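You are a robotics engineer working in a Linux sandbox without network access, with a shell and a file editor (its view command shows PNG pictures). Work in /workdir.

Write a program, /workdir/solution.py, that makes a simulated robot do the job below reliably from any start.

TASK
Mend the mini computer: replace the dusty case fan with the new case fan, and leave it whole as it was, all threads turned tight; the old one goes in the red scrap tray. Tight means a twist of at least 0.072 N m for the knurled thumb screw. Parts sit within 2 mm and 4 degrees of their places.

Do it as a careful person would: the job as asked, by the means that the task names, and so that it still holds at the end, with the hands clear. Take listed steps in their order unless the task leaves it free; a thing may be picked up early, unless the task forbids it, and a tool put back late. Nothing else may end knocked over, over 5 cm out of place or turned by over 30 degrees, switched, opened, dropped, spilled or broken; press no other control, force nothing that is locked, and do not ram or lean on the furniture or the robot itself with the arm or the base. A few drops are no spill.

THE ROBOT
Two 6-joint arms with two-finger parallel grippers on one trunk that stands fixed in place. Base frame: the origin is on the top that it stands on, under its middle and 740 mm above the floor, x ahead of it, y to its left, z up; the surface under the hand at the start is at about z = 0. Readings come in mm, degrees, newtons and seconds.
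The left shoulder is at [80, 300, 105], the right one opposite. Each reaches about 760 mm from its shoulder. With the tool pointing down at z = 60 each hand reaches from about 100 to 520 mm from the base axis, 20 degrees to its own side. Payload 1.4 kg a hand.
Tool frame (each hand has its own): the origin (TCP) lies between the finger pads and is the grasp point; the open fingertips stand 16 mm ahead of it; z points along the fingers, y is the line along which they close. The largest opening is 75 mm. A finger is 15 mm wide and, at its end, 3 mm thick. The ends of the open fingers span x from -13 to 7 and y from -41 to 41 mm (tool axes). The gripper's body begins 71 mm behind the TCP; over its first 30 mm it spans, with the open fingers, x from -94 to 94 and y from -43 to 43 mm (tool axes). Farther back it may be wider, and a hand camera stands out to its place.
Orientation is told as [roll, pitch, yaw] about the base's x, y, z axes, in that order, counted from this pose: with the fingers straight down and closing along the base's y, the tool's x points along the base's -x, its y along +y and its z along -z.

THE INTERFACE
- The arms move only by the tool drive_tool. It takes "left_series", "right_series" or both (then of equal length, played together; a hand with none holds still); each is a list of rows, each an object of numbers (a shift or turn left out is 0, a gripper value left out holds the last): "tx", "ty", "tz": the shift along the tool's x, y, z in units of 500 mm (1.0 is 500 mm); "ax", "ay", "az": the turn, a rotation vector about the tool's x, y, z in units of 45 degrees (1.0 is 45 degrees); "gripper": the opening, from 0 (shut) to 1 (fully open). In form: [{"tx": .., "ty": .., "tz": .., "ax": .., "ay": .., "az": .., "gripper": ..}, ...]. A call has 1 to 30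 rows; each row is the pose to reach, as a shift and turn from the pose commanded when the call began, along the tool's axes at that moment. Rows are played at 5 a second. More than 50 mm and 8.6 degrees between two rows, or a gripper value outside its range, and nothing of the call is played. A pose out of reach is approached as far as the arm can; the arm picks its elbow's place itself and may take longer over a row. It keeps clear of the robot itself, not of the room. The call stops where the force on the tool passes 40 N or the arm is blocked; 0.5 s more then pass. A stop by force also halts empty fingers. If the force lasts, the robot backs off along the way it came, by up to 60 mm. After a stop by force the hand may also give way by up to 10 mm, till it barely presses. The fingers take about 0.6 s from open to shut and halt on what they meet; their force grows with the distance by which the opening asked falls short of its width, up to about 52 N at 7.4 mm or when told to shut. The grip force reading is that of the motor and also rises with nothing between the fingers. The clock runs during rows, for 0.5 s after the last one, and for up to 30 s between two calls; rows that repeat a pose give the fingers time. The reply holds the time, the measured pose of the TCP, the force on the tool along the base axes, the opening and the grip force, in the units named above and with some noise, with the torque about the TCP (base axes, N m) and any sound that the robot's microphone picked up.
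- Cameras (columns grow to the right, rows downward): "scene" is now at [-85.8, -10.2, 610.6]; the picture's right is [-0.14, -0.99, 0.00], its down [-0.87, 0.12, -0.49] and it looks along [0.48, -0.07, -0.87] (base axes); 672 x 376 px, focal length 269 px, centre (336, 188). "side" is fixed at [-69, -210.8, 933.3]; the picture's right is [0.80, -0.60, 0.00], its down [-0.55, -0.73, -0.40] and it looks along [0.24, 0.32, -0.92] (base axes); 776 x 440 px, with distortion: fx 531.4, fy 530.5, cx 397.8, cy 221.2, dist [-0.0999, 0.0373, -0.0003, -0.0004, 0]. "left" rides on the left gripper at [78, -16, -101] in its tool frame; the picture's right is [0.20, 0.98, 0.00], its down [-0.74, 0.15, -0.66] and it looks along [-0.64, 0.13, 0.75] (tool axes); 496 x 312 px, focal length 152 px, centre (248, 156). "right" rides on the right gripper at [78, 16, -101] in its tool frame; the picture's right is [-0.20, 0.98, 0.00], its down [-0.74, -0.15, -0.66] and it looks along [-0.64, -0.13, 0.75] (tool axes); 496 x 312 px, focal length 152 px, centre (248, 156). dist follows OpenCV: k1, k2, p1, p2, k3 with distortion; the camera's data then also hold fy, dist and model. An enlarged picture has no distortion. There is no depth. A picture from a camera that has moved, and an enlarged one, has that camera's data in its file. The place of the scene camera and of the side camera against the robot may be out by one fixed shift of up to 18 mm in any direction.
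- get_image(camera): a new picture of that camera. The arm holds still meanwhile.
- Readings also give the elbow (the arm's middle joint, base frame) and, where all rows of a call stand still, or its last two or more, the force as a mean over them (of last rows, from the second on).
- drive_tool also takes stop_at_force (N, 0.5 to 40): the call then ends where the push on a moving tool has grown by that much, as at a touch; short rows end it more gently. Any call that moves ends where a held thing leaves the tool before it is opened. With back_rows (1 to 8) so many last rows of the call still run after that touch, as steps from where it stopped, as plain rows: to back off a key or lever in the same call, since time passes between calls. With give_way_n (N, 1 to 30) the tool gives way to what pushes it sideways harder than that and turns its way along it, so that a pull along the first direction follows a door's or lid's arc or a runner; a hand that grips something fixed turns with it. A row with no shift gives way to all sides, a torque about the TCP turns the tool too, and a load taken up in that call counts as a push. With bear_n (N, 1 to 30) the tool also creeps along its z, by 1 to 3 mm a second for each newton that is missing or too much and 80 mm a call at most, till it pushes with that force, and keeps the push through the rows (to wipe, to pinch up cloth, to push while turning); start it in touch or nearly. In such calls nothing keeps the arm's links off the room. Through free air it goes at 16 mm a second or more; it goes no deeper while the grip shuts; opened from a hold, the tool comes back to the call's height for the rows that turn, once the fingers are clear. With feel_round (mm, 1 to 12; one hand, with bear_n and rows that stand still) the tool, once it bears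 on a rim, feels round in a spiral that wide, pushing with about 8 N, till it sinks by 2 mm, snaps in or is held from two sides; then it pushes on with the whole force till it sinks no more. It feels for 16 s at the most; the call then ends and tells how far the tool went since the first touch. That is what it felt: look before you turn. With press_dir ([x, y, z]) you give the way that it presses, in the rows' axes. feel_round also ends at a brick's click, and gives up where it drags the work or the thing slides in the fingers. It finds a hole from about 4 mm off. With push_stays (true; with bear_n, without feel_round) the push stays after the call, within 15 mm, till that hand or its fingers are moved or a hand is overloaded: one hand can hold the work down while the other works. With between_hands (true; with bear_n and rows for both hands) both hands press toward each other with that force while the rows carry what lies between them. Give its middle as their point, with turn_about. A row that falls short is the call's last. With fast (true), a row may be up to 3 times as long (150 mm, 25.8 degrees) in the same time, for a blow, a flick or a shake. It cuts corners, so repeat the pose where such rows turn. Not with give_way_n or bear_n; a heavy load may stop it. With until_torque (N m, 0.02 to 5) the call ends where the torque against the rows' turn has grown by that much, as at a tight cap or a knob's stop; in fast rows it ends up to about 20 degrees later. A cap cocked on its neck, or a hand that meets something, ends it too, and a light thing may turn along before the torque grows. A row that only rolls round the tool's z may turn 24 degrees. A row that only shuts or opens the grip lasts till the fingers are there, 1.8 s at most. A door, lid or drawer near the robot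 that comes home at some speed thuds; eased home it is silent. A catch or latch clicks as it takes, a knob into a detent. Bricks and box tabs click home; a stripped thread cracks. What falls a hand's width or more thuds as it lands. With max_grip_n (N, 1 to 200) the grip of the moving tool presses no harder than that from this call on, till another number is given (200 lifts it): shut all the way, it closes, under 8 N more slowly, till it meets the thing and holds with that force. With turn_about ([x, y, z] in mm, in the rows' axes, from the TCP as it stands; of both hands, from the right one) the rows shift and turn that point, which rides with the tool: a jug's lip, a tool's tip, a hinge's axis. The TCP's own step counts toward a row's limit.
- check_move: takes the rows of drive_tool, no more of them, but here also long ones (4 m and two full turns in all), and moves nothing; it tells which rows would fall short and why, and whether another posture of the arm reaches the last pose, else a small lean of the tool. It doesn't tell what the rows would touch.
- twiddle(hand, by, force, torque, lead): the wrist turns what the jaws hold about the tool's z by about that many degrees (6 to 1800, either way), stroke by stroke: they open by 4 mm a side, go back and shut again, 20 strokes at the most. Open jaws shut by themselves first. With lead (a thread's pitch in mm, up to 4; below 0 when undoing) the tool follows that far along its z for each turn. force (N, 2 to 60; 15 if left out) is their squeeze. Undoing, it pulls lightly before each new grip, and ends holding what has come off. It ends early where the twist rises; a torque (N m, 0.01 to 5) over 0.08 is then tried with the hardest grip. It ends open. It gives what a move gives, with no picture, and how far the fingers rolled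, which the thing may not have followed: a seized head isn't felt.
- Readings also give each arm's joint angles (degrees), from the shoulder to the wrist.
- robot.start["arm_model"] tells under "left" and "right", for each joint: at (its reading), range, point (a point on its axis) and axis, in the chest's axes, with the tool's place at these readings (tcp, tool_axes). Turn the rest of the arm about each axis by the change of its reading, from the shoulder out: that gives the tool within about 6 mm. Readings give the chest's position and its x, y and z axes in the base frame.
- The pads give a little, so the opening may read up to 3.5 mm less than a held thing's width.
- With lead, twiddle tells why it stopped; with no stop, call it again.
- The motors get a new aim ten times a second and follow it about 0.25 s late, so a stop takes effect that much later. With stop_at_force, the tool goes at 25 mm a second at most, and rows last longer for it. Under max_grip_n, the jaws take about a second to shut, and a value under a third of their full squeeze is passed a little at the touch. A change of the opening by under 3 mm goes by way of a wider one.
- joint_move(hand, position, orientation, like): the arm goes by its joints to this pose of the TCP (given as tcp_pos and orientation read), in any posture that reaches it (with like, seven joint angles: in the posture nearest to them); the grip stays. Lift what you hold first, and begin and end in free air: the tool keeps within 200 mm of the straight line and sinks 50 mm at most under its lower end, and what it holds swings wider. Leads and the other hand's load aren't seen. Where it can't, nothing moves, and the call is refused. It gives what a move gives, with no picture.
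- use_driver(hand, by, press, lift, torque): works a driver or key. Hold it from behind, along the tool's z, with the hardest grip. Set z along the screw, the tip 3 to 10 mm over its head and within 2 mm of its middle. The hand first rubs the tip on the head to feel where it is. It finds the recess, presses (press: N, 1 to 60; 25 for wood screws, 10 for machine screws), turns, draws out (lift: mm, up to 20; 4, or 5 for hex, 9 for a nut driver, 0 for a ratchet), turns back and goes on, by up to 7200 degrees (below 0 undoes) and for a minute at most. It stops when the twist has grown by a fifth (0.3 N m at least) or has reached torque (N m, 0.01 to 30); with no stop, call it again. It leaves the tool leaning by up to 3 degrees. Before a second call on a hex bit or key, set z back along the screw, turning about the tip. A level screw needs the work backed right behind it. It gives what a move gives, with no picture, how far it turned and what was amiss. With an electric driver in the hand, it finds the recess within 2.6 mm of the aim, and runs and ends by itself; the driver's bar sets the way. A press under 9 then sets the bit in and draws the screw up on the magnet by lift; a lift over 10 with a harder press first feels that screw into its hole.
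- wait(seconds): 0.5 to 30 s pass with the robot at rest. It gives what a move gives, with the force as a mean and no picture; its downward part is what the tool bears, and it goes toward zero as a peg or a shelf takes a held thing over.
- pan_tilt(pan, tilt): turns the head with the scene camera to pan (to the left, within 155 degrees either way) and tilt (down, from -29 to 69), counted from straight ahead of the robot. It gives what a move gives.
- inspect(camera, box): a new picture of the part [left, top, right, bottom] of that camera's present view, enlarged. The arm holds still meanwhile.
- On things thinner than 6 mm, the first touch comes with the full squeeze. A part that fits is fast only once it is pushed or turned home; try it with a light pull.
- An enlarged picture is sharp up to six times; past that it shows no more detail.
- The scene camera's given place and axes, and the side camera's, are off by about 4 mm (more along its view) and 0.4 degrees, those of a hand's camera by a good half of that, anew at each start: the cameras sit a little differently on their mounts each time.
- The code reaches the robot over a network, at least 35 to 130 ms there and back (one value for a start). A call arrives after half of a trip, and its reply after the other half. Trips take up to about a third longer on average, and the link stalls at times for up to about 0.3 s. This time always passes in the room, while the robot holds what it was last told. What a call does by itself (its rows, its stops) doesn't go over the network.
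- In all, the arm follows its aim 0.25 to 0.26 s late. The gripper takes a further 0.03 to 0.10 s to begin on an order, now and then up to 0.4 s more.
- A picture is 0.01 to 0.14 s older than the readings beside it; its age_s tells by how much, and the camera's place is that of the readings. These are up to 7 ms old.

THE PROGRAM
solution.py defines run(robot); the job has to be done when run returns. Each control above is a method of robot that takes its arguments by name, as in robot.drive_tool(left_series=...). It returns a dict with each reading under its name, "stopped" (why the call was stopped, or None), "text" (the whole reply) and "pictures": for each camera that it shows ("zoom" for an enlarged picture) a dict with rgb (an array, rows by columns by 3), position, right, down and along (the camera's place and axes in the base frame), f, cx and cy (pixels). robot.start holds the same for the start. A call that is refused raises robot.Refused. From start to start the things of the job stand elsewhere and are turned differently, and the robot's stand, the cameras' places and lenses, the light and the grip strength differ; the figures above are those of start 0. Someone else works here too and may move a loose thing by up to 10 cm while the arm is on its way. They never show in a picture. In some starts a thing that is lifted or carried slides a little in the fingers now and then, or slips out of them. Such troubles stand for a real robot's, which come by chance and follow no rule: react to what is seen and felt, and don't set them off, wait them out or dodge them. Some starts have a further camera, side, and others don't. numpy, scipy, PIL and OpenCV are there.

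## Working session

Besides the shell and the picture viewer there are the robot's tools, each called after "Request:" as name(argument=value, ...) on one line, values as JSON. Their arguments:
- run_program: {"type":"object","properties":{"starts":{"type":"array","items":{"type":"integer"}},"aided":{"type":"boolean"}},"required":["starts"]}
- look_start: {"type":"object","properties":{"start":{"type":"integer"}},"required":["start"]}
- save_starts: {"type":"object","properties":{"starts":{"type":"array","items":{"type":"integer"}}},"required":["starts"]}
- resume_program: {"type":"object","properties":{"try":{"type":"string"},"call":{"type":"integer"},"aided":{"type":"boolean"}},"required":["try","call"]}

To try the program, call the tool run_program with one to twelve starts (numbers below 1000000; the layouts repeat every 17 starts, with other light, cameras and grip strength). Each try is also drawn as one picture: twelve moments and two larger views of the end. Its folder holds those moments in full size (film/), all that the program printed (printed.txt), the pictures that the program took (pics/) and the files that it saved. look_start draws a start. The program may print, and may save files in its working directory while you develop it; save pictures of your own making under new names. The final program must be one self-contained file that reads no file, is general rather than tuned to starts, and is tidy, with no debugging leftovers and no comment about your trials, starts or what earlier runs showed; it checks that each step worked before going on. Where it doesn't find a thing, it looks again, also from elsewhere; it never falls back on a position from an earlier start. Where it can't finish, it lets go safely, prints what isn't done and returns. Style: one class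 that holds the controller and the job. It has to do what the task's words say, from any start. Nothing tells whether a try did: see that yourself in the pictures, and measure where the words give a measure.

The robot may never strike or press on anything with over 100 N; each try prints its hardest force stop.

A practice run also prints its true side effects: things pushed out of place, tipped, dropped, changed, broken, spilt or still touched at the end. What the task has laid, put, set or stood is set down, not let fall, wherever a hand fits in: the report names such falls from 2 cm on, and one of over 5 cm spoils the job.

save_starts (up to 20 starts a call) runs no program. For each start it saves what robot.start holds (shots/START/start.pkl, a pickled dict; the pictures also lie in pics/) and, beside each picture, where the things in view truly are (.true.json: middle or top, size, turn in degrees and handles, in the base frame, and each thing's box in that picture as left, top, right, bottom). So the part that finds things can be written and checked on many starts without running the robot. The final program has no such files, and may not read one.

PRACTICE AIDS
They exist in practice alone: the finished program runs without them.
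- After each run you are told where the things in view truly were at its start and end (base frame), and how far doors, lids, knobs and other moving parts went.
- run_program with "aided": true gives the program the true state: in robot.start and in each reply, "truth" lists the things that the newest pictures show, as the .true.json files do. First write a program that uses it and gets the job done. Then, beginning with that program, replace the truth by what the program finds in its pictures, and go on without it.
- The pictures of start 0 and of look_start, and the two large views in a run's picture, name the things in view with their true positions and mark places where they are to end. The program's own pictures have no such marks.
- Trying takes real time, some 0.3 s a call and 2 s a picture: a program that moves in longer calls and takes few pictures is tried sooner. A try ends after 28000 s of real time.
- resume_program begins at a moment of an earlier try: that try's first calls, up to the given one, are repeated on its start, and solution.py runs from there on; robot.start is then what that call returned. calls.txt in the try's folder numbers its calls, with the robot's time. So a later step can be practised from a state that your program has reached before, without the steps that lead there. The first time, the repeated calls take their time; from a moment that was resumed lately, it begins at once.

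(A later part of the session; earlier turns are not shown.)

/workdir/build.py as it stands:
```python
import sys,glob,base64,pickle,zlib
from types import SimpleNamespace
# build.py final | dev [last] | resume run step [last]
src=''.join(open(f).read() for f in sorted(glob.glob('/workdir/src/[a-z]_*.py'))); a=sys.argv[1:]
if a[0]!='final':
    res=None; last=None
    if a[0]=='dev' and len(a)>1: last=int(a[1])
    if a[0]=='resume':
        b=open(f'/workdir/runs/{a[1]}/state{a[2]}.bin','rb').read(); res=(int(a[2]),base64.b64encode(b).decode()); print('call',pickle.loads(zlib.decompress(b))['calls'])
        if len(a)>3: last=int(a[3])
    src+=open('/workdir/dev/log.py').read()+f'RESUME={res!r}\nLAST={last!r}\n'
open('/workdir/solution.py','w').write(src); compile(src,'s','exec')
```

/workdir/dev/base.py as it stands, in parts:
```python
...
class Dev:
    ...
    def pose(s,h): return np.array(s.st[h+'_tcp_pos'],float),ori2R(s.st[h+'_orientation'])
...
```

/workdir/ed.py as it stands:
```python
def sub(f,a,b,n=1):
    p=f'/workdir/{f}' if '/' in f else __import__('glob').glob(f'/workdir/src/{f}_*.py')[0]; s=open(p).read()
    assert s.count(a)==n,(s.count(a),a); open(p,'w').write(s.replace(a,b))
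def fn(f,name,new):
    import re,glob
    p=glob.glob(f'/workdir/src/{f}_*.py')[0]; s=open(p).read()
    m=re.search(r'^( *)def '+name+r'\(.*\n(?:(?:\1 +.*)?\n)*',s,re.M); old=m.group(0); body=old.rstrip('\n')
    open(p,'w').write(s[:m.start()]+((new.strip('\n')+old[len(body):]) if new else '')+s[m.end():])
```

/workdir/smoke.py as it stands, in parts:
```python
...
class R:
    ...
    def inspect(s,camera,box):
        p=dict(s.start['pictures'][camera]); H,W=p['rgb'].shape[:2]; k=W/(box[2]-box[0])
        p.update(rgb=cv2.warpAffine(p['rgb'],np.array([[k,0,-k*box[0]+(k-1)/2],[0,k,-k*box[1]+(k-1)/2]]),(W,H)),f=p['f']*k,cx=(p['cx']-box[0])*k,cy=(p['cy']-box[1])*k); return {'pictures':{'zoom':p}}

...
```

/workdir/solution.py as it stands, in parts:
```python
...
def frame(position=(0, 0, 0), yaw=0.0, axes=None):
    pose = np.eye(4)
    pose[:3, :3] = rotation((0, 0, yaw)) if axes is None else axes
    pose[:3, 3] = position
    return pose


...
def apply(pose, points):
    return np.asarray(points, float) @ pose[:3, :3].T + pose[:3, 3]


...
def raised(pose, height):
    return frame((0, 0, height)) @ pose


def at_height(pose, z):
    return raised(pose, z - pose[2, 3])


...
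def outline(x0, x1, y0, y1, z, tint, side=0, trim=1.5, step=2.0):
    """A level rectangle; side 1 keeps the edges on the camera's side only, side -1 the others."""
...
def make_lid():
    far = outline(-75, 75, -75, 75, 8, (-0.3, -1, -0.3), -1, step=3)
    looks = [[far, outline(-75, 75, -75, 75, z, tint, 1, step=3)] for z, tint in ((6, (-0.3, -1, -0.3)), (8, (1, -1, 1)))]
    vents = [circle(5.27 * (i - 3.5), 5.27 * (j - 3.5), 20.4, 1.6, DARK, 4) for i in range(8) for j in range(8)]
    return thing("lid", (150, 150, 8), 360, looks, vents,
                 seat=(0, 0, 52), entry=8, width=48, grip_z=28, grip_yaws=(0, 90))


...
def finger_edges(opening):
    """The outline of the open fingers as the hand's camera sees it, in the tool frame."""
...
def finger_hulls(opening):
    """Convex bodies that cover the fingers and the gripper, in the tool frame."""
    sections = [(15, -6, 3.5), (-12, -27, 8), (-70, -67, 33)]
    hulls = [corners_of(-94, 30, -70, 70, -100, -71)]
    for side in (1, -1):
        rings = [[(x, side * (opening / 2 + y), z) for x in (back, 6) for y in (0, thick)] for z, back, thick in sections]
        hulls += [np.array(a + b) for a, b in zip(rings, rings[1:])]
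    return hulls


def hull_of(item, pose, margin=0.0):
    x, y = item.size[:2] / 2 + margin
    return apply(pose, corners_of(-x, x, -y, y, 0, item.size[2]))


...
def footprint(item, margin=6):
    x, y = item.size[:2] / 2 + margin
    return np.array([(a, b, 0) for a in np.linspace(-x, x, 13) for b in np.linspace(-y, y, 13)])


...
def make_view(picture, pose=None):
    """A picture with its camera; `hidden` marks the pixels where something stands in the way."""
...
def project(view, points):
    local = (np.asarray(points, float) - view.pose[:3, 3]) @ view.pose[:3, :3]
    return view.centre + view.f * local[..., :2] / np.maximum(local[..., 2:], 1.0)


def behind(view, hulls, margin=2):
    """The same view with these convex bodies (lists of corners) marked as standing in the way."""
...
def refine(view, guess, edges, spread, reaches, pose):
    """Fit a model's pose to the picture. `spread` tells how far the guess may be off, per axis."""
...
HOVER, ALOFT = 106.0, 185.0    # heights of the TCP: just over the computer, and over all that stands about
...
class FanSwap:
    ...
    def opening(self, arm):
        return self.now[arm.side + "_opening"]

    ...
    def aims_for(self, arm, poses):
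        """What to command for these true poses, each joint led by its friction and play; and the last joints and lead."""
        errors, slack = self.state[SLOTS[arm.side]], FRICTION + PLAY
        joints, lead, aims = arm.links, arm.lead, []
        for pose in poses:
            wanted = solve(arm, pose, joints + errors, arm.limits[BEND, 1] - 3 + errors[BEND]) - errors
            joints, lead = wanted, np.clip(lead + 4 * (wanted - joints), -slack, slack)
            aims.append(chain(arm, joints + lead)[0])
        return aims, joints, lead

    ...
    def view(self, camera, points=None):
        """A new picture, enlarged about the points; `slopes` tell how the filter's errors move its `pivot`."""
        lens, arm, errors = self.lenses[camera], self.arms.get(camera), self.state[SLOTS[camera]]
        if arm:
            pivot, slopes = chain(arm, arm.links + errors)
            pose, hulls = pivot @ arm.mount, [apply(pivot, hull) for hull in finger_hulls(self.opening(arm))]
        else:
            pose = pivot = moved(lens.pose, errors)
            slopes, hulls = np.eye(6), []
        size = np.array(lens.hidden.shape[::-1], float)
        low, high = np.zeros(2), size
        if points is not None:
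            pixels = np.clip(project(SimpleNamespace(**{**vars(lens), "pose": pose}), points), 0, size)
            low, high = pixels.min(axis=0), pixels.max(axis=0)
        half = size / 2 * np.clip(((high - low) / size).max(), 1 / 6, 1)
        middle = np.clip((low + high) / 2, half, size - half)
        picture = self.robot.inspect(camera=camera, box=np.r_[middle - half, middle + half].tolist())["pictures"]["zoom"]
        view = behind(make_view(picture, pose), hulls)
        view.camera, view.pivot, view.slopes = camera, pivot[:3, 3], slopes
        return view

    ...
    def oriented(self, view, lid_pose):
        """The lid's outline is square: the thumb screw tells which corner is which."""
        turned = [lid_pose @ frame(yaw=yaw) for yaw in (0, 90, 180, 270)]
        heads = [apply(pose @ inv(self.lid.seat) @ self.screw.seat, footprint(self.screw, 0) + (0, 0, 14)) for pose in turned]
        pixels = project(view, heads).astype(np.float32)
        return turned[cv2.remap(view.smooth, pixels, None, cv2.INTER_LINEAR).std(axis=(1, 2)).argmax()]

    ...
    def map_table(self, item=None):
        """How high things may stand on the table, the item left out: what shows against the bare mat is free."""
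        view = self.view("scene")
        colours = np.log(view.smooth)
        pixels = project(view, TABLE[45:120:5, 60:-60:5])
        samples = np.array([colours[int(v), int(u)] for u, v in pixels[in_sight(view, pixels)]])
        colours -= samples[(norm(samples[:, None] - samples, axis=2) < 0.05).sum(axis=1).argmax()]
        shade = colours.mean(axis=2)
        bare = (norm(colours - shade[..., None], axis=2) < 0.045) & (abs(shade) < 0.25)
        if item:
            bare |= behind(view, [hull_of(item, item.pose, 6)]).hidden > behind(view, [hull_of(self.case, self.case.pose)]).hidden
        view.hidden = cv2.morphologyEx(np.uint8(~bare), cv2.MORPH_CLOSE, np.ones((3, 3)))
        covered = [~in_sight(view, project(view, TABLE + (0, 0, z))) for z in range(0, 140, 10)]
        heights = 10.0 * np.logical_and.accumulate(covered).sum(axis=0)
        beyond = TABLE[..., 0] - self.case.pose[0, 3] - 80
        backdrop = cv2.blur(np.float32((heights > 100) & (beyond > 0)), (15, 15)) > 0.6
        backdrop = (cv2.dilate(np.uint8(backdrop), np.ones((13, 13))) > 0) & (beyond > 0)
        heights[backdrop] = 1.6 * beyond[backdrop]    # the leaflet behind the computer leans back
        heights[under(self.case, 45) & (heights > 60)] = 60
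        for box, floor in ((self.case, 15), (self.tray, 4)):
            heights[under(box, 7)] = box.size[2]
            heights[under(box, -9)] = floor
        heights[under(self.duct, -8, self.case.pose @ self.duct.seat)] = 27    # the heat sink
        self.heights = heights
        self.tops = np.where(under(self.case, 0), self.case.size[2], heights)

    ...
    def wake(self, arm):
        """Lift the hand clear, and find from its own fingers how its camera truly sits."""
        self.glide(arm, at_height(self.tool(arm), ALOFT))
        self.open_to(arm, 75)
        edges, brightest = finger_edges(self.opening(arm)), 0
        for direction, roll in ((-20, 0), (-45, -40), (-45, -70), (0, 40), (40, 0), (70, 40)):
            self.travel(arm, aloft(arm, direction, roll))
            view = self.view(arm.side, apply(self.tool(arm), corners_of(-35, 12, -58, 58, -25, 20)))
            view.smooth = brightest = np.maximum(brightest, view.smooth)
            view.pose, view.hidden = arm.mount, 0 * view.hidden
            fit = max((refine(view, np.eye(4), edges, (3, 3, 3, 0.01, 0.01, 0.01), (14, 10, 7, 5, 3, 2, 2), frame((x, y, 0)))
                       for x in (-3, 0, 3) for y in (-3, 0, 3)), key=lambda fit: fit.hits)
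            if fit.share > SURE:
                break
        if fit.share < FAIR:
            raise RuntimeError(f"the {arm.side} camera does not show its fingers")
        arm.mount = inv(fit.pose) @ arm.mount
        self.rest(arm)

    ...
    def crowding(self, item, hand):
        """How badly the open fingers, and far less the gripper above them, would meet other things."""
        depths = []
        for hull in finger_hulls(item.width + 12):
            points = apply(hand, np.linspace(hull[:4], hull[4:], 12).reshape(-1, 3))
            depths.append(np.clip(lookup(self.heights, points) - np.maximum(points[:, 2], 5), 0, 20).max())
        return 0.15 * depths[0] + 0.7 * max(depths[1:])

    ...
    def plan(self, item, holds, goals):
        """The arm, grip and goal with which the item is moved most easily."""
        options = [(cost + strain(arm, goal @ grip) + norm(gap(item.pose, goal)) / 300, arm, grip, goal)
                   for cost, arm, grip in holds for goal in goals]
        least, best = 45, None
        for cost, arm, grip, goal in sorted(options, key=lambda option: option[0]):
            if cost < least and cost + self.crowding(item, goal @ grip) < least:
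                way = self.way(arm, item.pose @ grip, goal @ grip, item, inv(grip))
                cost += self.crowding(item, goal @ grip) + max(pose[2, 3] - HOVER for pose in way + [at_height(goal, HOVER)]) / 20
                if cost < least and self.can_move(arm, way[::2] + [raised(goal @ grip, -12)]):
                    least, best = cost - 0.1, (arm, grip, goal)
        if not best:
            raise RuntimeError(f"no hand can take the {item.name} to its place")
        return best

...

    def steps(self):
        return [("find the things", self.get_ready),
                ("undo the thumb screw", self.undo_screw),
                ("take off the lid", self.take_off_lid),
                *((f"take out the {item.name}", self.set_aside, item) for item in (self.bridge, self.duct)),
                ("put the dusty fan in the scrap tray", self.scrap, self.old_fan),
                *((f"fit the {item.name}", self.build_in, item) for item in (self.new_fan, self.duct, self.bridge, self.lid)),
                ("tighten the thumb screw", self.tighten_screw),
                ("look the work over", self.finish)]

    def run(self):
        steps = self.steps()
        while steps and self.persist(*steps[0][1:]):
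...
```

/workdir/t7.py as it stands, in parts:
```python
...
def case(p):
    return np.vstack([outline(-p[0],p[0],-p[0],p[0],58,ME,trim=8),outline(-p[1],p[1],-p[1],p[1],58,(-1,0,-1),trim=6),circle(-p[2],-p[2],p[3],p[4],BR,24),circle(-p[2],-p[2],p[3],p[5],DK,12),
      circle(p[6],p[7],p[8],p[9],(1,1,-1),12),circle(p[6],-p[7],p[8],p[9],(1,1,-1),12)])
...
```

```bash
cd /workdir && python - <<'E'
from ed import *
sub('b','''    far = outline(-75, 75, -75, 75, 8, (-0.3, -1, -0.3), -1, step=3)
    looks = [[far, outline(-75, 75, -75, 75, z, tint, 1, step=3)] for z, tint in ((6, (-0.3, -1, -0.3)), (8, (1, -1, 1)))]
''','''    black = (-0.3, -1, -0.3)
    far = outline(-75, 75, -75, 75, 8, black, -1, step=3)
    looks = [[far, outline(-75, 75, -75, 75, z, tint, 1, step=3)] for z, tint in ((6, black), (8, (1, -1, 1)))]
''')
sub('b','''        rings = [[(x, side * (opening / 2 + y), z) for x in (back, 6) for y in (0, thick)] for z, back, thick in sections]
''','''        rings = [[(x, side * (opening / 2 + y), z) for x in (back, 6) for y in (0, thick)]
                 for z, back, thick in sections]
''')
sub('e','"""What to command for these true poses, each joint led by its friction and play; and the last joints and lead."""','"""The commands for these true poses, each joint led by its friction and play; the last joints and lead."""')
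sub('e','''        picture = self.robot.inspect(camera=camera, box=np.r_[middle - half, middle + half].tolist())["pictures"]["zoom"]
        view = behind(make_view(picture, pose), hulls)
''','''        reply = self.robot.inspect(camera=camera, box=np.r_[middle - half, middle + half].tolist())
        view = behind(make_view(reply["pictures"]["zoom"], pose), hulls)
''')
sub('e','''        heads = [apply(pose @ inv(self.lid.seat) @ self.screw.seat, footprint(self.screw, 0) + (0, 0, 14)) for pose in turned]
        pixels = project(view, heads).astype(np.float32)
''','''        head = apply(inv(self.lid.seat) @ raised(self.screw.seat, 14), footprint(self.screw, 0))
        pixels = project(view, [apply(pose, head) for pose in turned]).astype(np.float32)
''')
sub('e','''            bare |= behind(view, [hull_of(item, item.pose, 6)]).hidden > behind(view, [hull_of(self.case, self.case.pose)]).hidden
''','''            computer = behind(view, [hull_of(self.case, self.case.pose)]).hidden
            bare |= behind(view, [hull_of(item, item.pose, 6)]).hidden > computer
''')
sub('e','''            fit = max((refine(view, np.eye(4), edges, (3, 3, 3, 0.01, 0.01, 0.01), (14, 10, 7, 5, 3, 2, 2), frame((x, y, 0)))
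''','''            fit = max((refine(view, frame(), edges, spread, (14, 10, 7, 5, 3, 2, 2), frame((x, y, 0)))
''')
sub('e','''        edges, brightest = finger_edges(self.opening(arm)), 0
''','''        edges, spread, brightest = finger_edges(self.opening(arm)), (3, 3, 3, 0.01, 0.01, 0.01), 0
''')
sub('e','''                cost += self.crowding(item, goal @ grip) + max(pose[2, 3] - HOVER for pose in way + [at_height(goal, HOVER)]) / 20
''','''                cost += self.crowding(item, goal @ grip) + max(0, *(pose[2, 3] - HOVER for pose in way)) / 20
''')
fn('e','steps','''
    def steps(self):
        parts = self.new_fan, self.duct, self.bridge, self.lid
        return [("find the things", self.get_ready),
                ("undo the thumb screw", self.undo_screw),
                ("take off the lid", self.take_off_lid),
                *((f"take out the {item.name}", self.set_aside, item) for item in (self.bridge, self.duct)),
                ("put the dusty fan in the scrap tray", self.scrap, self.old_fan),
                *((f"fit the {item.name}", self.build_in, item) for item in parts),
                ("tighten the thumb screw", self.tighten_screw),
                ("look the work over", self.finish)]
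''')
E
python build.py dev && timeout 300 python smoke.py 3 | tail -3; python build.py final; wc solution.py
```

```text
Trouble: the drive bridge does not sit in its place.
The thumb screw bears 0.00 N m.
Done.
 1316  7987 65366 solution.py
```

Request:
run_program(starts=[50,51,52,53,54,55,56,57,58,59,60,61])

```text
start 50: the program ran to its end; ended at 1300 s after 802 calls; force stops 0; side effects: none; picture: runs/037_start50/film.png
truly, at the start (base frame, mm): new case fan middle [271.0, 202.0, 5.0], turned -161.0 degrees; mini computer lid middle [265.0, 30.0, 63.0], turned -90.0 degrees; knurled thumb screw middle [206.0, -29.0, 63.0], turned -90.0 degrees; scrap top [240.0, -170.0, 4.0], turned -90.0 degrees; green cross screwdriver middle [381.0, 385.0, 70.0], turned -90.0 degrees; screwdriver foot middle [380.0, 385.0, 20.0], turned -90.0 degrees; netbook blower middle [288.0, 380.0, 4.0], turned -90.0 degrees; red scrap tray middle [240.0, -170.0, 15.0], turned -90.0 degrees; screw rail middle [200.0, 365.0, 9.0], turned -90.0 degrees; flat netbook battery middle [290.0, 492.0, 17.0], turned 0.0 degrees; battery rest middle [290.0, 485.0, 6.0], turned 0.0 degrees; leaflet middle [486.0, -15.0, 133.0], turned -93.0 degrees; mini computer middle [265.0, 30.0, 29.0], turned -90.0 degrees; black pack lid middle [345.0, -660.0, 14.0], turned -90.0 degrees; nickel contact plate middle [167.0, -590.0, 15.0], turned -90.0 degrees; green guard board middle [222.0, -650.0, 15.0], turned -90.0 degrees
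truly, at the end (base frame, mm): new case fan middle [242.0, 43.0, 25.0], turned 180.0 degrees; mini computer lid middle [264.0, 31.0, 63.0], turned -90.0 degrees; knurled thumb screw middle [205.0, -28.0, 63.0], turned 48.0 degrees; dusty case fan middle [238.0, -171.0, 9.0], turned -90.0 degrees; scrap top [240.0, -170.0, 4.0], turned -90.0 degrees; nickel contact plate middle [167.0, -630.0, 15.0], turned -90.0 degrees; nickel contact plate middle [167.0, -670.0, 15.0], turned -90.0 degrees; nickel contact plate middle [167.0, -590.0, 15.0], turned -90.0 degrees; slotted parts block middle [182.0, -650.0, 7.0], turned -90.0 degrees; green guard board middle [222.0, -650.0, 15.0], turned -90.0 degrees; blue netbook middle [285.0, 700.0, 13.0], turned -90.0 degrees; flat netbook battery middle [290.0, 492.0, 17.0], turned 0.0 degrees; battery rest middle [290.0, 485.0, 6.0], turned 0.0 degrees; black pack lid middle [345.0, -660.0, 14.0], turned -90.0 degrees; screw rail middle [200.0, 365.0, 9.0], turned -90.0 degrees; netbook blower middle [288.0, 380.0, 4.0], turned -90.0 degrees
The thumb screw bears 0.23 N m.
Done.

start 51: the program ran to its end; ended at 1306 s after 792 calls; force stops 0; side effects: none; picture: runs/037_start51/film.png
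truly, at the start (base frame, mm): new case fan middle [181.0, 214.0, 5.0], turned 88.0 degrees; mini computer lid middle [265.0, 30.0, 63.0], turned -90.0 degrees; knurled thumb screw middle [206.0, -29.0, 63.0], turned -90.0 degrees; scrap top [240.0, -170.0, 4.0], turned -90.0 degrees; green cross screwdriver middle [381.0, 385.0, 70.0], turned -90.0 degrees; netbook blower middle [288.0, 380.0, 4.0], turned -90.0 degrees; screwdriver foot middle [380.0, 385.0, 20.0], turned -90.0 degrees; silver cross screw middle [200.0, 379.0, 18.0], turned -90.0 degrees; screw rail middle [200.0, 365.0, 9.0], turned -90.0 degrees; silver cross screw middle [200.0, 407.0, 18.0], turned -90.0 degrees; flat netbook battery middle [290.0, 492.0, 17.0], turned 0.0 degrees; battery rest middle [290.0, 485.0, 6.0], turned 0.0 degrees; red scrap tray middle [240.0, -170.0, 15.0], turned -90.0 degrees; leaflet middle [476.0, 68.0, 133.0], turned -91.0 degrees; mini computer middle [265.0, 30.0, 29.0], turned -90.0 degrees; black pack lid middle [345.0, -660.0, 14.0], turned -90.0 degrees
truly, at the end (base frame, mm): new case fan middle [243.0, 41.0, 25.0], turned 90.0 degrees; mini computer lid middle [265.0, 29.0, 63.0], turned -90.0 degrees; knurled thumb screw middle [206.0, -30.0, 63.0], turned 41.0 degrees; dusty case fan middle [239.0, -169.0, 9.0], turned -90.0 degrees; scrap top [240.0, -170.0, 4.0], turned -90.0 degrees; nickel contact plate middle [167.0, -630.0, 15.0], turned -90.0 degrees; nickel contact plate middle [167.0, -670.0, 15.0], turned -90.0 degrees; nickel contact plate middle [167.0, -590.0, 15.0], turned -90.0 degrees; slotted parts block middle [182.0, -650.0, 7.0], turned -90.0 degrees; green guard board middle [222.0, -650.0, 15.0], turned -90.0 degrees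; blue netbook middle [285.0, 700.0, 13.0], turned -90.0 degrees; silver cross screw middle [200.0, 407.0, 18.0], turned -90.0 degrees; black pack lid middle [345.0, -660.0, 14.0], turned -90.0 degrees; flat netbook battery middle [290.0, 492.0, 17.0], turned 0.0 degrees; battery rest middle [290.0, 485.0, 6.0], turned 0.0 degrees; silver cross screw middle [200.0, 379.0, 18.0], turned -90.0 degrees
The thumb screw bears 0.23 N m.
Done.

start 52: the program ran to its end; ended at 1332 s after 822 calls; force stops 0; side effects: none; picture: runs/037_start52/film.png
truly, at the start (base frame, mm): new case fan middle [159.0, 159.0, 5.0], turned -38.0 degrees; mini computer lid middle [265.0, 30.0, 63.0], turned -90.0 degrees; knurled thumb screw middle [206.0, -29.0, 63.0], turned -90.0 degrees; scrap top [240.0, -170.0, 4.0], turned -90.0 degrees; green cross screwdriver middle [381.0, 385.0, 70.0], turned -90.0 degrees; screwdriver foot middle [380.0, 385.0, 20.0], turned -90.0 degrees; netbook blower middle [288.0, 380.0, 4.0], turned -90.0 degrees; leaflet middle [480.0, 88.0, 133.0], turned -95.0 degrees; red scrap tray middle [240.0, -170.0, 15.0], turned -90.0 degrees; screw rail middle [200.0, 365.0, 9.0], turned -90.0 degrees; flat netbook battery middle [290.0, 492.0, 17.0], turned 0.0 degrees; battery rest middle [290.0, 485.0, 6.0], turned 0.0 degrees; mini computer middle [265.0, 30.0, 29.0], turned -90.0 degrees; black pack lid middle [345.0, -660.0, 14.0], turned -90.0 degrees; nickel contact plate middle [167.0, -590.0, 15.0], turned -90.0 degrees; green guard board middle [222.0, -650.0, 15.0], turned -90.0 degrees
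truly, at the end (base frame, mm): new case fan middle [242.0, 42.0, 25.0], turned 90.0 degrees; mini computer lid middle [264.0, 31.0, 63.0], turned -90.0 degrees; knurled thumb screw middle [205.0, -28.0, 63.0], turned 27.0 degrees; dusty case fan middle [240.0, -169.0, 9.0], turned -90.0 degrees; scrap top [240.0, -170.0, 4.0], turned -90.0 degrees; nickel contact plate middle [167.0, -630.0, 15.0], turned -90.0 degrees; nickel contact plate middle [167.0, -590.0, 15.0], turned -90.0 degrees; nickel contact plate middle [167.0, -670.0, 15.0], turned -90.0 degrees; slotted parts block middle [182.0, -650.0, 7.0], turned -90.0 degrees; green guard board middle [222.0, -650.0, 15.0], turned -90.0 degrees; blue netbook middle [285.0, 700.0, 13.0], turned -90.0 degrees; black pack lid middle [345.0, -660.0, 14.0], turned -90.0 degrees; flat netbook battery middle [290.0, 492.0, 17.0], turned 0.0 degrees; battery rest middle [290.0, 485.0, 6.0], turned 0.0 degrees; screw rail middle [200.0, 365.0, 9.0], turned -90.0 degrees; netbook blower middle [288.0, 380.0, 4.0], turned -90.0 degrees
The thumb screw bears 0.23 N m.
Done.

start 53: the program ran to its end; ended at 1284 s after 789 calls; force stops 0; side effects: none; picture: runs/037_start53/film.png
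truly, at the start (base frame, mm): new case fan middle [231.0, 199.0, 5.0], turned -116.0 degrees; mini computer lid middle [265.0, 30.0, 63.0], turned -90.0 degrees; knurled thumb screw middle [206.0, -29.0, 63.0], turned -90.0 degrees; scrap top [238.0, -120.0, 4.0], turned -1.0 degrees; green cross screwdriver middle [381.0, 385.0, 70.0], turned -90.0 degrees; screwdriver foot middle [380.0, 385.0, 20.0], turned -90.0 degrees; netbook blower middle [288.0, 380.0, 4.0], turned -90.0 degrees; screw rail middle [200.0, 365.0, 9.0], turned -90.0 degrees; leaflet middle [477.0, 61.0, 133.0], turned -93.0 degrees; flat netbook battery middle [290.0, 492.0, 17.0], turned 0.0 degrees; battery rest middle [290.0, 485.0, 6.0], turned 0.0 degrees; red scrap tray middle [238.0, -120.0, 15.0], turned -1.0 degrees; mini computer middle [265.0, 30.0, 29.0], turned -90.0 degrees; black pack lid middle [345.0, -660.0, 14.0], turned -90.0 degrees; nickel contact plate middle [167.0, -590.0, 15.0], turned -90.0 degrees; green guard board middle [222.0, -650.0, 15.0], turned -90.0 degrees
truly, at the end (base frame, mm): new case fan middle [243.0, 42.0, 25.0], turned -90.0 degrees; mini computer lid middle [264.0, 30.0, 63.0], turned -90.0 degrees; knurled thumb screw middle [206.0, -29.0, 63.0], turned 31.0 degrees; dusty case fan middle [238.0, -120.0, 9.0], turned -91.0 degrees; scrap top [238.0, -120.0, 4.0], turned -1.0 degrees; nickel contact plate middle [167.0, -630.0, 15.0], turned -90.0 degrees; nickel contact plate middle [167.0, -670.0, 15.0], turned -90.0 degrees; nickel contact plate middle [167.0, -590.0, 15.0], turned -90.0 degrees; slotted parts block middle [182.0, -650.0, 7.0], turned -90.0 degrees; green guard board middle [222.0, -650.0, 15.0], turned -90.0 degrees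; blue netbook middle [285.0, 700.0, 13.0], turned -90.0 degrees; flat netbook battery middle [290.0, 492.0, 17.0], turned 0.0 degrees; battery rest middle [290.0, 485.0, 6.0], turned 0.0 degrees; black pack lid middle [345.0, -660.0, 14.0], turned -90.0 degrees; screw rail middle [200.0, 365.0, 9.0], turned -90.0 degrees; netbook blower middle [288.0, 380.0, 4.0], turned -90.0 degrees
The thumb screw bears 0.22 N m.
Done.

start 54: the program ran to its end; ended at 481 s after 194 calls; force stops 0; side effects: none; picture: runs/037_start54/film.png
truly, at the start (base frame, mm): new case fan middle [208.0, 189.0, 5.0], turned 86.0 degrees; mini computer lid middle [265.0, 30.0, 63.0], turned -90.0 degrees; knurled thumb screw middle [206.0, -29.0, 63.0], turned -90.0 degrees; scrap top [240.0, -170.0, 4.0], turned -90.0 degrees; green cross screwdriver middle [381.0, 385.0, 70.0], turned -90.0 degrees; screwdriver foot middle [380.0, 385.0, 20.0], turned -90.0 degrees; netbook blower middle [288.0, 380.0, 4.0], turned -90.0 degrees; red scrap tray middle [240.0, -170.0, 15.0], turned -90.0 degrees; screw rail middle [200.0, 365.0, 9.0], turned -90.0 degrees; flat netbook battery middle [290.0, 492.0, 17.0], turned 0.0 degrees; battery rest middle [290.0, 485.0, 6.0], turned 0.0 degrees; leaflet middle [485.0, 26.0, 133.0], turned -94.0 degrees; mini computer middle [265.0, 30.0, 29.0], turned -90.0 degrees; black pack lid middle [345.0, -660.0, 14.0], turned -90.0 degrees; nickel contact plate middle [167.0, -590.0, 15.0], turned -90.0 degrees; green guard board middle [222.0, -650.0, 15.0], turned -90.0 degrees
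truly, at the end (base frame, mm): new case fan middle [208.0, 189.0, 5.0], turned 86.0 degrees; mini computer lid middle [265.0, 30.0, 63.0], turned -90.0 degrees; knurled thumb screw middle [206.0, -29.0, 63.0], turned -90.0 degrees; scrap top [240.0, -170.0, 4.0], turned -90.0 degrees; nickel contact plate middle [167.0, -630.0, 15.0], turned -90.0 degrees; nickel contact plate middle [167.0, -670.0, 15.0], turned -90.0 degrees; nickel contact plate middle [167.0, -590.0, 15.0], turned -90.0 degrees; slotted parts block middle [182.0, -650.0, 7.0], turned -90.0 degrees; green guard board middle [222.0, -650.0, 15.0], turned -90.0 degrees; blue netbook middle [285.0, 700.0, 13.0], turned -90.0 degrees; flat netbook battery middle [290.0, 492.0, 17.0], turned 0.0 degrees; battery rest middle [290.0, 485.0, 6.0], turned 0.0 degrees; black pack lid middle [345.0, -660.0, 14.0], turned -90.0 degrees; screw rail middle [200.0, 365.0, 9.0], turned -90.0 degrees; netbook blower middle [288.0, 380.0, 4.0], turned -90.0 degrees; green cross screwdriver middle [381.0, 385.0, 70.0], turned -90.0 degrees
Trouble: the lid is not where it was.
Trouble: the lid is not where it was.
Trouble: the lid is not where it was.
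Trouble: the lid is not where it was.
Trouble: the lid is not where it was.
Trouble: the lid is not where it was.
Trouble: the lid is not where it was.
Trouble: the lid is not where it was.
Not done: find the things; undo the thumb screw; take off the lid; take out the drive bridge; take out the air duct; put the dusty fan in the scrap tray; fit the new fan; fit the air duct; fit the drive bridge; fit the lid; tighten the thumb screw; look the work over.

start 55: the program ran to its end; ended at 1360 s after 813 calls; force stops 0; side effects: none; picture: runs/037_start55/film.png
truly, at the start (base frame, mm): new case fan middle [72.0, 106.0, 5.0], turned -40.0 degrees; mini computer lid middle [265.0, 30.0, 63.0], turned -90.0 degrees; knurled thumb screw middle [206.0, -29.0, 63.0], turned -90.0 degrees; scrap top [240.0, -170.0, 4.0], turned -90.0 degrees; green cross screwdriver middle [381.0, 385.0, 70.0], turned -90.0 degrees; screwdriver foot middle [380.0, 385.0, 20.0], turned -90.0 degrees; netbook blower middle [288.0, 380.0, 4.0], turned -90.0 degrees; red scrap tray middle [240.0, -170.0, 15.0], turned -90.0 degrees; screw rail middle [200.0, 365.0, 9.0], turned -90.0 degrees; flat netbook battery middle [290.0, 492.0, 17.0], turned 0.0 degrees; battery rest middle [290.0, 485.0, 6.0], turned 0.0 degrees; leaflet middle [465.0, -29.0, 133.0], turned -91.0 degrees; mini computer middle [265.0, 30.0, 29.0], turned -90.0 degrees; nickel contact plate middle [167.0, -590.0, 15.0], turned -90.0 degrees; nickel contact plate middle [167.0, -630.0, 15.0], turned -90.0 degrees; green guard board middle [222.0, -650.0, 15.0], turned -90.0 degrees
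truly, at the end (base frame, mm): new case fan middle [242.0, 42.0, 25.0], turned 0.0 degrees; mini computer lid middle [264.0, 30.0, 63.0], turned -90.0 degrees; knurled thumb screw middle [205.0, -28.0, 63.0], turned 36.0 degrees; dusty case fan middle [240.0, -169.0, 9.0], turned -90.0 degrees; scrap top [240.0, -170.0, 4.0], turned -90.0 degrees; nickel contact plate middle [167.0, -630.0, 15.0], turned -90.0 degrees; nickel contact plate middle [167.0, -670.0, 15.0], turned -90.0 degrees; nickel contact plate middle [167.0, -590.0, 15.0], turned -90.0 degrees; slotted parts block middle [182.0, -650.0, 7.0], turned -90.0 degrees; green guard board middle [222.0, -650.0, 15.0], turned -90.0 degrees; blue netbook middle [285.0, 700.0, 13.0], turned -90.0 degrees; flat netbook battery middle [290.0, 492.0, 17.0], turned 0.0 degrees; battery rest middle [290.0, 485.0, 6.0], turned 0.0 degrees; black pack lid middle [345.0, -660.0, 14.0], turned -90.0 degrees; screw rail middle [200.0, 365.0, 9.0], turned -90.0 degrees; netbook blower middle [288.0, 380.0, 4.0], turned -90.0 degrees
The thumb screw bears 0.22 N m.
Done.

start 56: the program ran to its end; ended at 1664 s after 1185 calls; force stops 0; side effects: none; picture: runs/037_start56/film.png
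truly, at the start (base frame, mm): new case fan middle [129.0, 14.0, 5.0], turned 44.0 degrees; mini computer lid middle [265.0, -70.0, 63.0], turned -90.0 degrees; knurled thumb screw middle [206.0, -129.0, 63.0], turned -90.0 degrees; scrap top [240.0, -270.0, 4.0], turned -90.0 degrees; green cross screwdriver middle [381.0, 285.0, 70.0], turned -90.0 degrees; screwdriver foot middle [380.0, 285.0, 20.0], turned -90.0 degrees; red scrap tray middle [240.0, -270.0, 15.0], turned -90.0 degrees; netbook blower middle [288.0, 280.0, 4.0], turned -90.0 degrees; flat netbook battery middle [290.0, 392.0, 17.0], turned 0.0 degrees; screw rail middle [200.0, 265.0, 9.0], turned -90.0 degrees; leaflet middle [469.0, -98.0, 133.0], turned -88.0 degrees; mini computer middle [265.0, -70.0, 29.0], turned -90.0 degrees; leaflet middle [539.0, 600.0, 133.0], turned -90.0 degrees; blue netbook middle [285.0, 600.0, 13.0], turned -90.0 degrees; nickel contact plate middle [167.0, -690.0, 15.0], turned -90.0 degrees
truly, at the end (base frame, mm): new case fan middle [244.0, -60.0, 25.0], turned -179.0 degrees; mini computer lid middle [266.0, -71.0, 63.0], turned -89.0 degrees; knurled thumb screw middle [207.0, -131.0, 63.0], turned 38.0 degrees; dusty case fan middle [238.0, -268.0, 9.0], turned -90.0 degrees; scrap top [240.0, -270.0, 4.0], turned -90.0 degrees; nickel contact plate middle [167.0, -690.0, 15.0], turned -90.0 degrees; nickel contact plate middle [167.0, -730.0, 15.0], turned -90.0 degrees; nickel contact plate middle [167.0, -770.0, 15.0], turned -90.0 degrees; slotted parts block middle [182.0, -750.0, 7.0], turned -90.0 degrees; green guard board middle [222.0, -750.0, 15.0], turned -90.0 degrees; blue netbook middle [285.0, 600.0, 13.0], turned -90.0 degrees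; black pack lid middle [345.0, -760.0, 14.0], turned -90.0 degrees; flat netbook battery middle [290.0, 392.0, 17.0], turned 0.0 degrees; screw rail middle [200.0, 265.0, 9.0], turned -90.0 degrees
Trouble: the fingers did not get the new fan.
Trouble: the computer is not where it was.
Trouble: the right arm did not arrive: stopped in row 14 (right hand): the held thing left the tool; the commanded pose is now the measured one.
The thumb screw bears 0.21 N m.
Done.

start 57: the program ran to its end; ended at 1354 s after 884 calls; force stops 0; side effects: none; picture: runs/037_start57/film.png
truly, at the start (base frame, mm): new case fan middle [233.0, 140.0, 5.0], turned -137.0 degrees; mini computer lid middle [265.0, -20.0, 63.0], turned -90.0 degrees; knurled thumb screw middle [206.0, -79.0, 63.0], turned -90.0 degrees; scrap top [240.0, -220.0, 4.0], turned -90.0 degrees; green cross screwdriver middle [381.0, 335.0, 70.0], turned -90.0 degrees; netbook blower middle [288.0, 330.0, 4.0], turned -90.0 degrees; screwdriver foot middle [380.0, 335.0, 20.0], turned -90.0 degrees; silver cross screw middle [200.0, 329.0, 18.0], turned -90.0 degrees; red scrap tray middle [240.0, -220.0, 15.0], turned -90.0 degrees; screw rail middle [200.0, 315.0, 9.0], turned -90.0 degrees; silver cross screw middle [200.0, 357.0, 18.0], turned -90.0 degrees; flat netbook battery middle [290.0, 442.0, 17.0], turned 0.0 degrees; leaflet middle [464.0, -39.0, 133.0], turned -89.0 degrees; mini computer middle [265.0, -20.0, 29.0], turned -90.0 degrees; blue netbook middle [285.0, 650.0, 13.0], turned -90.0 degrees; nickel contact plate middle [167.0, -640.0, 15.0], turned -90.0 degrees
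truly, at the end (base frame, mm): new case fan middle [243.0, -8.0, 25.0], turned -90.0 degrees; mini computer lid middle [264.0, -21.0, 63.0], turned -90.0 degrees; knurled thumb screw middle [206.0, -80.0, 63.0], turned 40.0 degrees; dusty case fan middle [242.0, -219.0, 9.0], turned -90.0 degrees; scrap top [240.0, -220.0, 4.0], turned -90.0 degrees; nickel contact plate middle [167.0, -640.0, 15.0], turned -90.0 degrees; nickel contact plate middle [167.0, -680.0, 15.0], turned -90.0 degrees; nickel contact plate middle [167.0, -720.0, 15.0], turned -90.0 degrees; slotted parts block middle [182.0, -700.0, 7.0], turned -90.0 degrees; green guard board middle [222.0, -700.0, 15.0], turned -90.0 degrees; blue netbook middle [285.0, 650.0, 13.0], turned -90.0 degrees; black pack lid middle [345.0, -710.0, 14.0], turned -90.0 degrees; flat netbook battery middle [290.0, 442.0, 17.0], turned 0.0 degrees; silver cross screw middle [200.0, 357.0, 18.0], turned -90.0 degrees; silver cross screw middle [200.0, 329.0, 18.0], turned -90.0 degrees; screw rail middle [200.0, 315.0, 9.0], turned -90.0 degrees
The thumb screw bears 0.22 N m.
Done.

start 58: the program ran to its end; ended at 1279 s after 797 calls; force stops 0; side effects: none; picture: runs/037_start58/film.png
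truly, at the start (base frame, mm): new case fan middle [24.0, 137.0, 5.0], turned 52.0 degrees; mini computer lid middle [265.0, 130.0, 63.0], turned -90.0 degrees; knurled thumb screw middle [206.0, 71.0, 63.0], turned -90.0 degrees; scrap top [240.0, -70.0, 4.0], turned -90.0 degrees; green cross screwdriver middle [381.0, 485.0, 70.0], turned -90.0 degrees; leaflet middle [471.0, -30.0, 133.0], turned -85.0 degrees; screwdriver foot middle [380.0, 485.0, 20.0], turned -90.0 degrees; mini computer middle [265.0, 130.0, 29.0], turned -90.0 degrees; netbook blower middle [288.0, 480.0, 4.0], turned -90.0 degrees; red scrap tray middle [240.0, -70.0, 15.0], turned -90.0 degrees; screw rail middle [200.0, 465.0, 9.0], turned -90.0 degrees; flat netbook battery middle [290.0, 592.0, 17.0], turned 0.0 degrees; battery rest middle [290.0, 585.0, 6.0], turned 0.0 degrees; black pack lid middle [345.0, -560.0, 14.0], turned -90.0 degrees; nickel contact plate middle [167.0, -490.0, 15.0], turned -90.0 degrees; green guard board middle [222.0, -550.0, 15.0], turned -90.0 degrees
truly, at the end (base frame, mm): new case fan middle [242.0, 142.0, 25.0], turned -90.0 degrees; mini computer lid middle [264.0, 130.0, 63.0], turned -90.0 degrees; knurled thumb screw middle [206.0, 71.0, 63.0], turned 38.0 degrees; dusty case fan middle [241.0, -70.0, 9.0], turned -90.0 degrees; scrap top [240.0, -70.0, 4.0], turned -90.0 degrees; nickel contact plate middle [167.0, -570.0, 15.0], turned -90.0 degrees; nickel contact plate middle [167.0, -530.0, 15.0], turned -90.0 degrees; slotted parts block middle [182.0, -550.0, 7.0], turned -90.0 degrees; nickel contact plate middle [167.0, -490.0, 15.0], turned -90.0 degrees; screw rail middle [200.0, 465.0, 9.0], turned -90.0 degrees; green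 guard board middle [222.0, -550.0, 15.0], turned -90.0 degrees; flat netbook battery middle [290.0, 592.0, 17.0], turned 0.0 degrees; battery rest middle [290.0, 585.0, 6.0], turned 0.0 degrees; netbook blower middle [288.0, 480.0, 4.0], turned -90.0 degrees; blue netbook middle [285.0, 800.0, 13.0], turned -90.0 degrees; green cross screwdriver middle [381.0, 485.0, 70.0], turned -90.0 degrees
The thumb screw bears 0.19 N m.
Done.

start 59: the program ran to its end; ended at 1667 s after 1105 calls; force stops 0; side effects: none; picture: runs/037_start59/film.png
truly, at the start (base frame, mm): new case fan middle [111.0, 14.0, 5.0], turned 134.0 degrees; mini computer lid middle [265.0, 80.0, 63.0], turned -90.0 degrees; knurled thumb screw middle [206.0, 21.0, 63.0], turned -90.0 degrees; scrap top [240.0, -120.0, 4.0], turned -90.0 degrees; green cross screwdriver middle [381.0, 435.0, 70.0], turned -90.0 degrees; silver cross screw middle [200.0, 373.0, 18.0], turned -90.0 degrees; netbook blower middle [288.0, 430.0, 4.0], turned -90.0 degrees; silver cross screw middle [200.0, 401.0, 18.0], turned -90.0 degrees; screwdriver foot middle [380.0, 435.0, 20.0], turned -90.0 degrees; screw rail middle [200.0, 415.0, 9.0], turned -90.0 degrees; silver cross screw middle [200.0, 429.0, 18.0], turned -90.0 degrees; silver cross screw middle [200.0, 457.0, 18.0], turned -90.0 degrees; mini computer middle [265.0, 80.0, 29.0], turned -90.0 degrees; flat netbook battery middle [290.0, 542.0, 17.0], turned 0.0 degrees; red scrap tray middle [240.0, -120.0, 15.0], turned -90.0 degrees; battery rest middle [290.0, 535.0, 6.0], turned 0.0 degrees
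truly, at the end (base frame, mm): new case fan middle [243.0, 91.0, 25.0], turned -179.0 degrees; mini computer lid middle [264.0, 79.0, 63.0], turned -89.0 degrees; knurled thumb screw middle [206.0, 20.0, 63.0], turned 30.0 degrees; dusty case fan middle [240.0, -120.0, 9.0], turned -90.0 degrees; scrap top [240.0, -119.0, 4.0], turned -90.0 degrees; nickel contact plate middle [167.0, -620.0, 15.0], turned -90.0 degrees; nickel contact plate middle [167.0, -580.0, 15.0], turned -90.0 degrees; slotted parts block middle [182.0, -600.0, 7.0], turned -90.0 degrees; nickel contact plate middle [167.0, -540.0, 15.0], turned -90.0 degrees; green guard board middle [222.0, -600.0, 15.0], turned -90.0 degrees; silver cross screw middle [200.0, 457.0, 18.0], turned -90.0 degrees; silver cross screw middle [200.0, 429.0, 18.0], turned -90.0 degrees; flat netbook battery middle [290.0, 542.0, 17.0], turned 0.0 degrees; battery rest middle [290.0, 535.0, 6.0], turned 0.0 degrees; screw rail middle [200.0, 415.0, 9.0], turned -90.0 degrees; blue netbook middle [285.0, 750.0, 13.0], turned -90.0 degrees
Trouble: the right arm did not arrive: stopped in row 17 (right hand): the held thing left the tool; the commanded pose is now the measured one.
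Trouble: the lid does not go on.
Trouble: the lid is not where it was.
The thumb screw bears 0.17 N m.
Done.

start 60: the program ran to its end; ended at 1336 s after 826 calls; force stops 0; side effects: none; picture: runs/037_start60/film.png
truly, at the start (base frame, mm): new case fan middle [204.0, 158.0, 5.0], turned -32.0 degrees; mini computer lid middle [265.0, 30.0, 63.0], turned -90.0 degrees; knurled thumb screw middle [206.0, -29.0, 63.0], turned -90.0 degrees; scrap top [240.0, -170.0, 4.0], turned -90.0 degrees; green cross screwdriver middle [381.0, 385.0, 70.0], turned -90.0 degrees; screwdriver foot middle [380.0, 385.0, 20.0], turned -90.0 degrees; netbook blower middle [288.0, 380.0, 4.0], turned -90.0 degrees; red scrap tray middle [240.0, -170.0, 15.0], turned -90.0 degrees; screw rail middle [200.0, 365.0, 9.0], turned -90.0 degrees; flat netbook battery middle [290.0, 492.0, 17.0], turned 0.0 degrees; battery rest middle [290.0, 485.0, 6.0], turned 0.0 degrees; leaflet middle [466.0, -4.0, 133.0], turned -86.0 degrees; mini computer middle [265.0, 30.0, 29.0], turned -90.0 degrees; black pack lid middle [345.0, -660.0, 14.0], turned -90.0 degrees; nickel contact plate middle [167.0, -590.0, 15.0], turned -90.0 degrees; green guard board middle [222.0, -650.0, 15.0], turned -90.0 degrees
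truly, at the end (base frame, mm): new case fan middle [242.0, 45.0, 25.0], turned 88.0 degrees; mini computer lid middle [263.0, 32.0, 63.0], turned -92.0 degrees; knurled thumb screw middle [203.0, -26.0, 63.0], turned 40.0 degrees; dusty case fan middle [241.0, -169.0, 9.0], turned -90.0 degrees; scrap top [240.0, -170.0, 4.0], turned -90.0 degrees; nickel contact plate middle [167.0, -630.0, 15.0], turned -90.0 degrees; nickel contact plate middle [167.0, -590.0, 15.0], turned -90.0 degrees; nickel contact plate middle [167.0, -670.0, 15.0], turned -90.0 degrees; slotted parts block middle [182.0, -650.0, 7.0], turned -90.0 degrees; green guard board middle [222.0, -650.0, 15.0], turned -90.0 degrees; blue netbook middle [285.0, 700.0, 13.0], turned -90.0 degrees; black pack lid middle [345.0, -660.0, 14.0], turned -90.0 degrees; flat netbook battery middle [290.0, 492.0, 17.0], turned 0.0 degrees; battery rest middle [290.0, 485.0, 6.0], turned 0.0 degrees; screw rail middle [200.0, 365.0, 9.0], turned -90.0 degrees; netbook blower middle [288.0, 380.0, 4.0], turned -90.0 degrees
The thumb screw bears 0.23 N m.
Done.

start 61: the program ran to its end; ended at 1328 s after 844 calls; force stops 0; side effects: none; picture: runs/037_start61/film.png
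truly, at the start (base frame, mm): new case fan middle [224.0, 220.0, 5.0], turned -164.0 degrees; mini computer lid middle [265.0, 30.0, 63.0], turned -90.0 degrees; knurled thumb screw middle [206.0, -29.0, 63.0], turned -90.0 degrees; scrap top [240.0, -170.0, 4.0], turned -90.0 degrees; green cross screwdriver middle [381.0, 385.0, 70.0], turned -90.0 degrees; screwdriver foot middle [380.0, 385.0, 20.0], turned -90.0 degrees; netbook blower middle [288.0, 380.0, 4.0], turned -90.0 degrees; red scrap tray middle [240.0, -170.0, 15.0], turned -90.0 degrees; screw rail middle [200.0, 365.0, 9.0], turned -90.0 degrees; flat netbook battery middle [290.0, 492.0, 17.0], turned 0.0 degrees; battery rest middle [290.0, 485.0, 6.0], turned 0.0 degrees; leaflet middle [475.0, 15.0, 133.0], turned -93.0 degrees; mini computer middle [265.0, 30.0, 29.0], turned -90.0 degrees; black pack lid middle [345.0, -660.0, 14.0], turned -90.0 degrees; nickel contact plate middle [167.0, -590.0, 15.0], turned -90.0 degrees; green guard board middle [222.0, -650.0, 15.0], turned -90.0 degrees
truly, at the end (base frame, mm): new case fan middle [243.0, 42.0, 25.0], turned -180.0 degrees; mini computer lid middle [265.0, 30.0, 63.0], turned -89.0 degrees; knurled thumb screw middle [207.0, -30.0, 63.0], turned 51.0 degrees; dusty case fan middle [241.0, -168.0, 9.0], turned -90.0 degrees; scrap top [240.0, -170.0, 4.0], turned -90.0 degrees; nickel contact plate middle [167.0, -630.0, 15.0], turned -90.0 degrees; nickel contact plate middle [167.0, -670.0, 15.0], turned -90.0 degrees; nickel contact plate middle [167.0, -590.0, 15.0], turned -90.0 degrees; slotted parts block middle [182.0, -650.0, 7.0], turned -90.0 degrees; green guard board middle [222.0, -650.0, 15.0], turned -90.0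 degrees; blue netbook middle [285.0, 700.0, 13.0], turned -90.0 degrees; flat netbook battery middle [290.0, 492.0, 17.0], turned 0.0 degrees; battery rest middle [290.0, 485.0, 6.0], turned 0.0 degrees; black pack lid middle [345.0, -660.0, 14.0], turned -90.0 degrees; screw rail middle [200.0, 365.0, 9.0], turned -90.0 degrees; netbook blower middle [288.0, 380.0, 4.0], turned -90.0 degrees
The thumb screw bears 0.19 N m.
Done.
```

```bash
cd /workdir && cp -r src src_037 && cp solution.py final_037.py && ls runs/037_start54/ runs/037_start54/pics | head -60 | tr '\n' ' '; sed -n 1,50p runs/037_start54/calls.txt | cut -c1-100 | tail -25; python build.py dev 1
```

```text
runs/037_start54/: calls.txt film film.png pics printed.txt solution.py  runs/037_start54/pics: 000_left.json 000_left.png 000_right.json 000_right.png 000_scene.json 000_scene.png 000_side.json 000_side.png 005_zoom.json 005_zoom.png 013_zoom.json 013_zoom.png 016_zoom.json 016_zoom.png 020_zoom.json 020_zoom.png 021_zoom.json 021_zoom.png 022_zoom.json 022_zoom.png 024_zoom.json 024_zoom.png 025_zoom.json 025_zoom.png 026_zoom.json 026_zoom.png 027_zoom.json 027_zoom.png 028_zoom.json 028_zoom.png 029_zoom.json 029_zoom.png 030_zoom.json 030_zoom.png 031_zoom.json 031_zoom.png 033_zoom.json 033_zoom.png 034_zoom.json 034_zoom.png 035_zoom.json 035_zoom.png 036_zoom.json 036_zoom.png 037_zoom.json 037_zoom.png 039_zoom.json 039_zoom.png 040_zoom.json 040_zoom.png 041_zoom.json 26 47.8 s inspect
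27 47.9 s inspect
28 50.2 s inspect
29 51.6 s inspect
30 53.8 s inspect
31 55.1 s inspect
32 57.2 s inspect
33 58.7 s inspect
34 60.9 s inspect
35 68.8 s drive_tool
36 73.7 s drive_tool
37 73.8 s inspect
38 74.4 s inspect
39 77.3 s drive_tool
40 78.3 s drive_tool
41 82.3 s drive_tool
42 82.4 s inspect
43 89.1 s drive_tool
44 91.2 s drive_tool
45 92.8 s drive_tool
46 93.8 s drive_tool
47 100.4 s drive_tool
48 102.5 s drive_tool
49 102.6 s inspect
50 107.5 s drive_tool
```

Request:
run_program(starts=[54], aided=true)

```text
start 54: the program ran to its end; ended at 484 s after 194 calls; force stops 0; side effects: none; picture: runs/038_start54/film.png
truly, at the start (base frame, mm): new case fan middle [208.0, 189.0, 5.0], turned 86.0 degrees; mini computer lid middle [265.0, 30.0, 63.0], turned -90.0 degrees; knurled thumb screw middle [206.0, -29.0, 63.0], turned -90.0 degrees; scrap top [240.0, -170.0, 4.0], turned -90.0 degrees; green cross screwdriver middle [381.0, 385.0, 70.0], turned -90.0 degrees; screwdriver foot middle [380.0, 385.0, 20.0], turned -90.0 degrees; netbook blower middle [288.0, 380.0, 4.0], turned -90.0 degrees; red scrap tray middle [240.0, -170.0, 15.0], turned -90.0 degrees; screw rail middle [200.0, 365.0, 9.0], turned -90.0 degrees; flat netbook battery middle [290.0, 492.0, 17.0], turned 0.0 degrees; battery rest middle [290.0, 485.0, 6.0], turned 0.0 degrees; leaflet middle [485.0, 26.0, 133.0], turned -94.0 degrees; mini computer middle [265.0, 30.0, 29.0], turned -90.0 degrees; black pack lid middle [345.0, -660.0, 14.0], turned -90.0 degrees; nickel contact plate middle [167.0, -590.0, 15.0], turned -90.0 degrees; green guard board middle [222.0, -650.0, 15.0], turned -90.0 degrees
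truly, at the end (base frame, mm): new case fan middle [208.0, 189.0, 5.0], turned 86.0 degrees; mini computer lid middle [265.0, 30.0, 63.0], turned -90.0 degrees; knurled thumb screw middle [206.0, -29.0, 63.0], turned -90.0 degrees; scrap top [240.0, -170.0, 4.0], turned -90.0 degrees; nickel contact plate middle [167.0, -630.0, 15.0], turned -90.0 degrees; nickel contact plate middle [167.0, -670.0, 15.0], turned -90.0 degrees; nickel contact plate middle [167.0, -590.0, 15.0], turned -90.0 degrees; slotted parts block middle [182.0, -650.0, 7.0], turned -90.0 degrees; green guard board middle [222.0, -650.0, 15.0], turned -90.0 degrees; blue netbook middle [285.0, 700.0, 13.0], turned -90.0 degrees; flat netbook battery middle [290.0, 492.0, 17.0], turned 0.0 degrees; battery rest middle [290.0, 485.0, 6.0], turned 0.0 degrees; black pack lid middle [345.0, -660.0, 14.0], turned -90.0 degrees; screw rail middle [200.0, 365.0, 9.0], turned -90.0 degrees; netbook blower middle [288.0, 380.0, 4.0], turned -90.0 degrees; green cross screwdriver middle [381.0, 385.0, 70.0], turned -90.0 degrees
Trouble: the lid is not where it was.
Trouble: the lid is not where it was.
Trouble: the lid is not where it was.
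Trouble: the lid is not where it was.
Trouble: the lid is not where it was.
Trouble: the lid is not where it was.
Trouble: the lid is not where it was.
Trouble: the lid is not where it was.
Not done: find the things.
```

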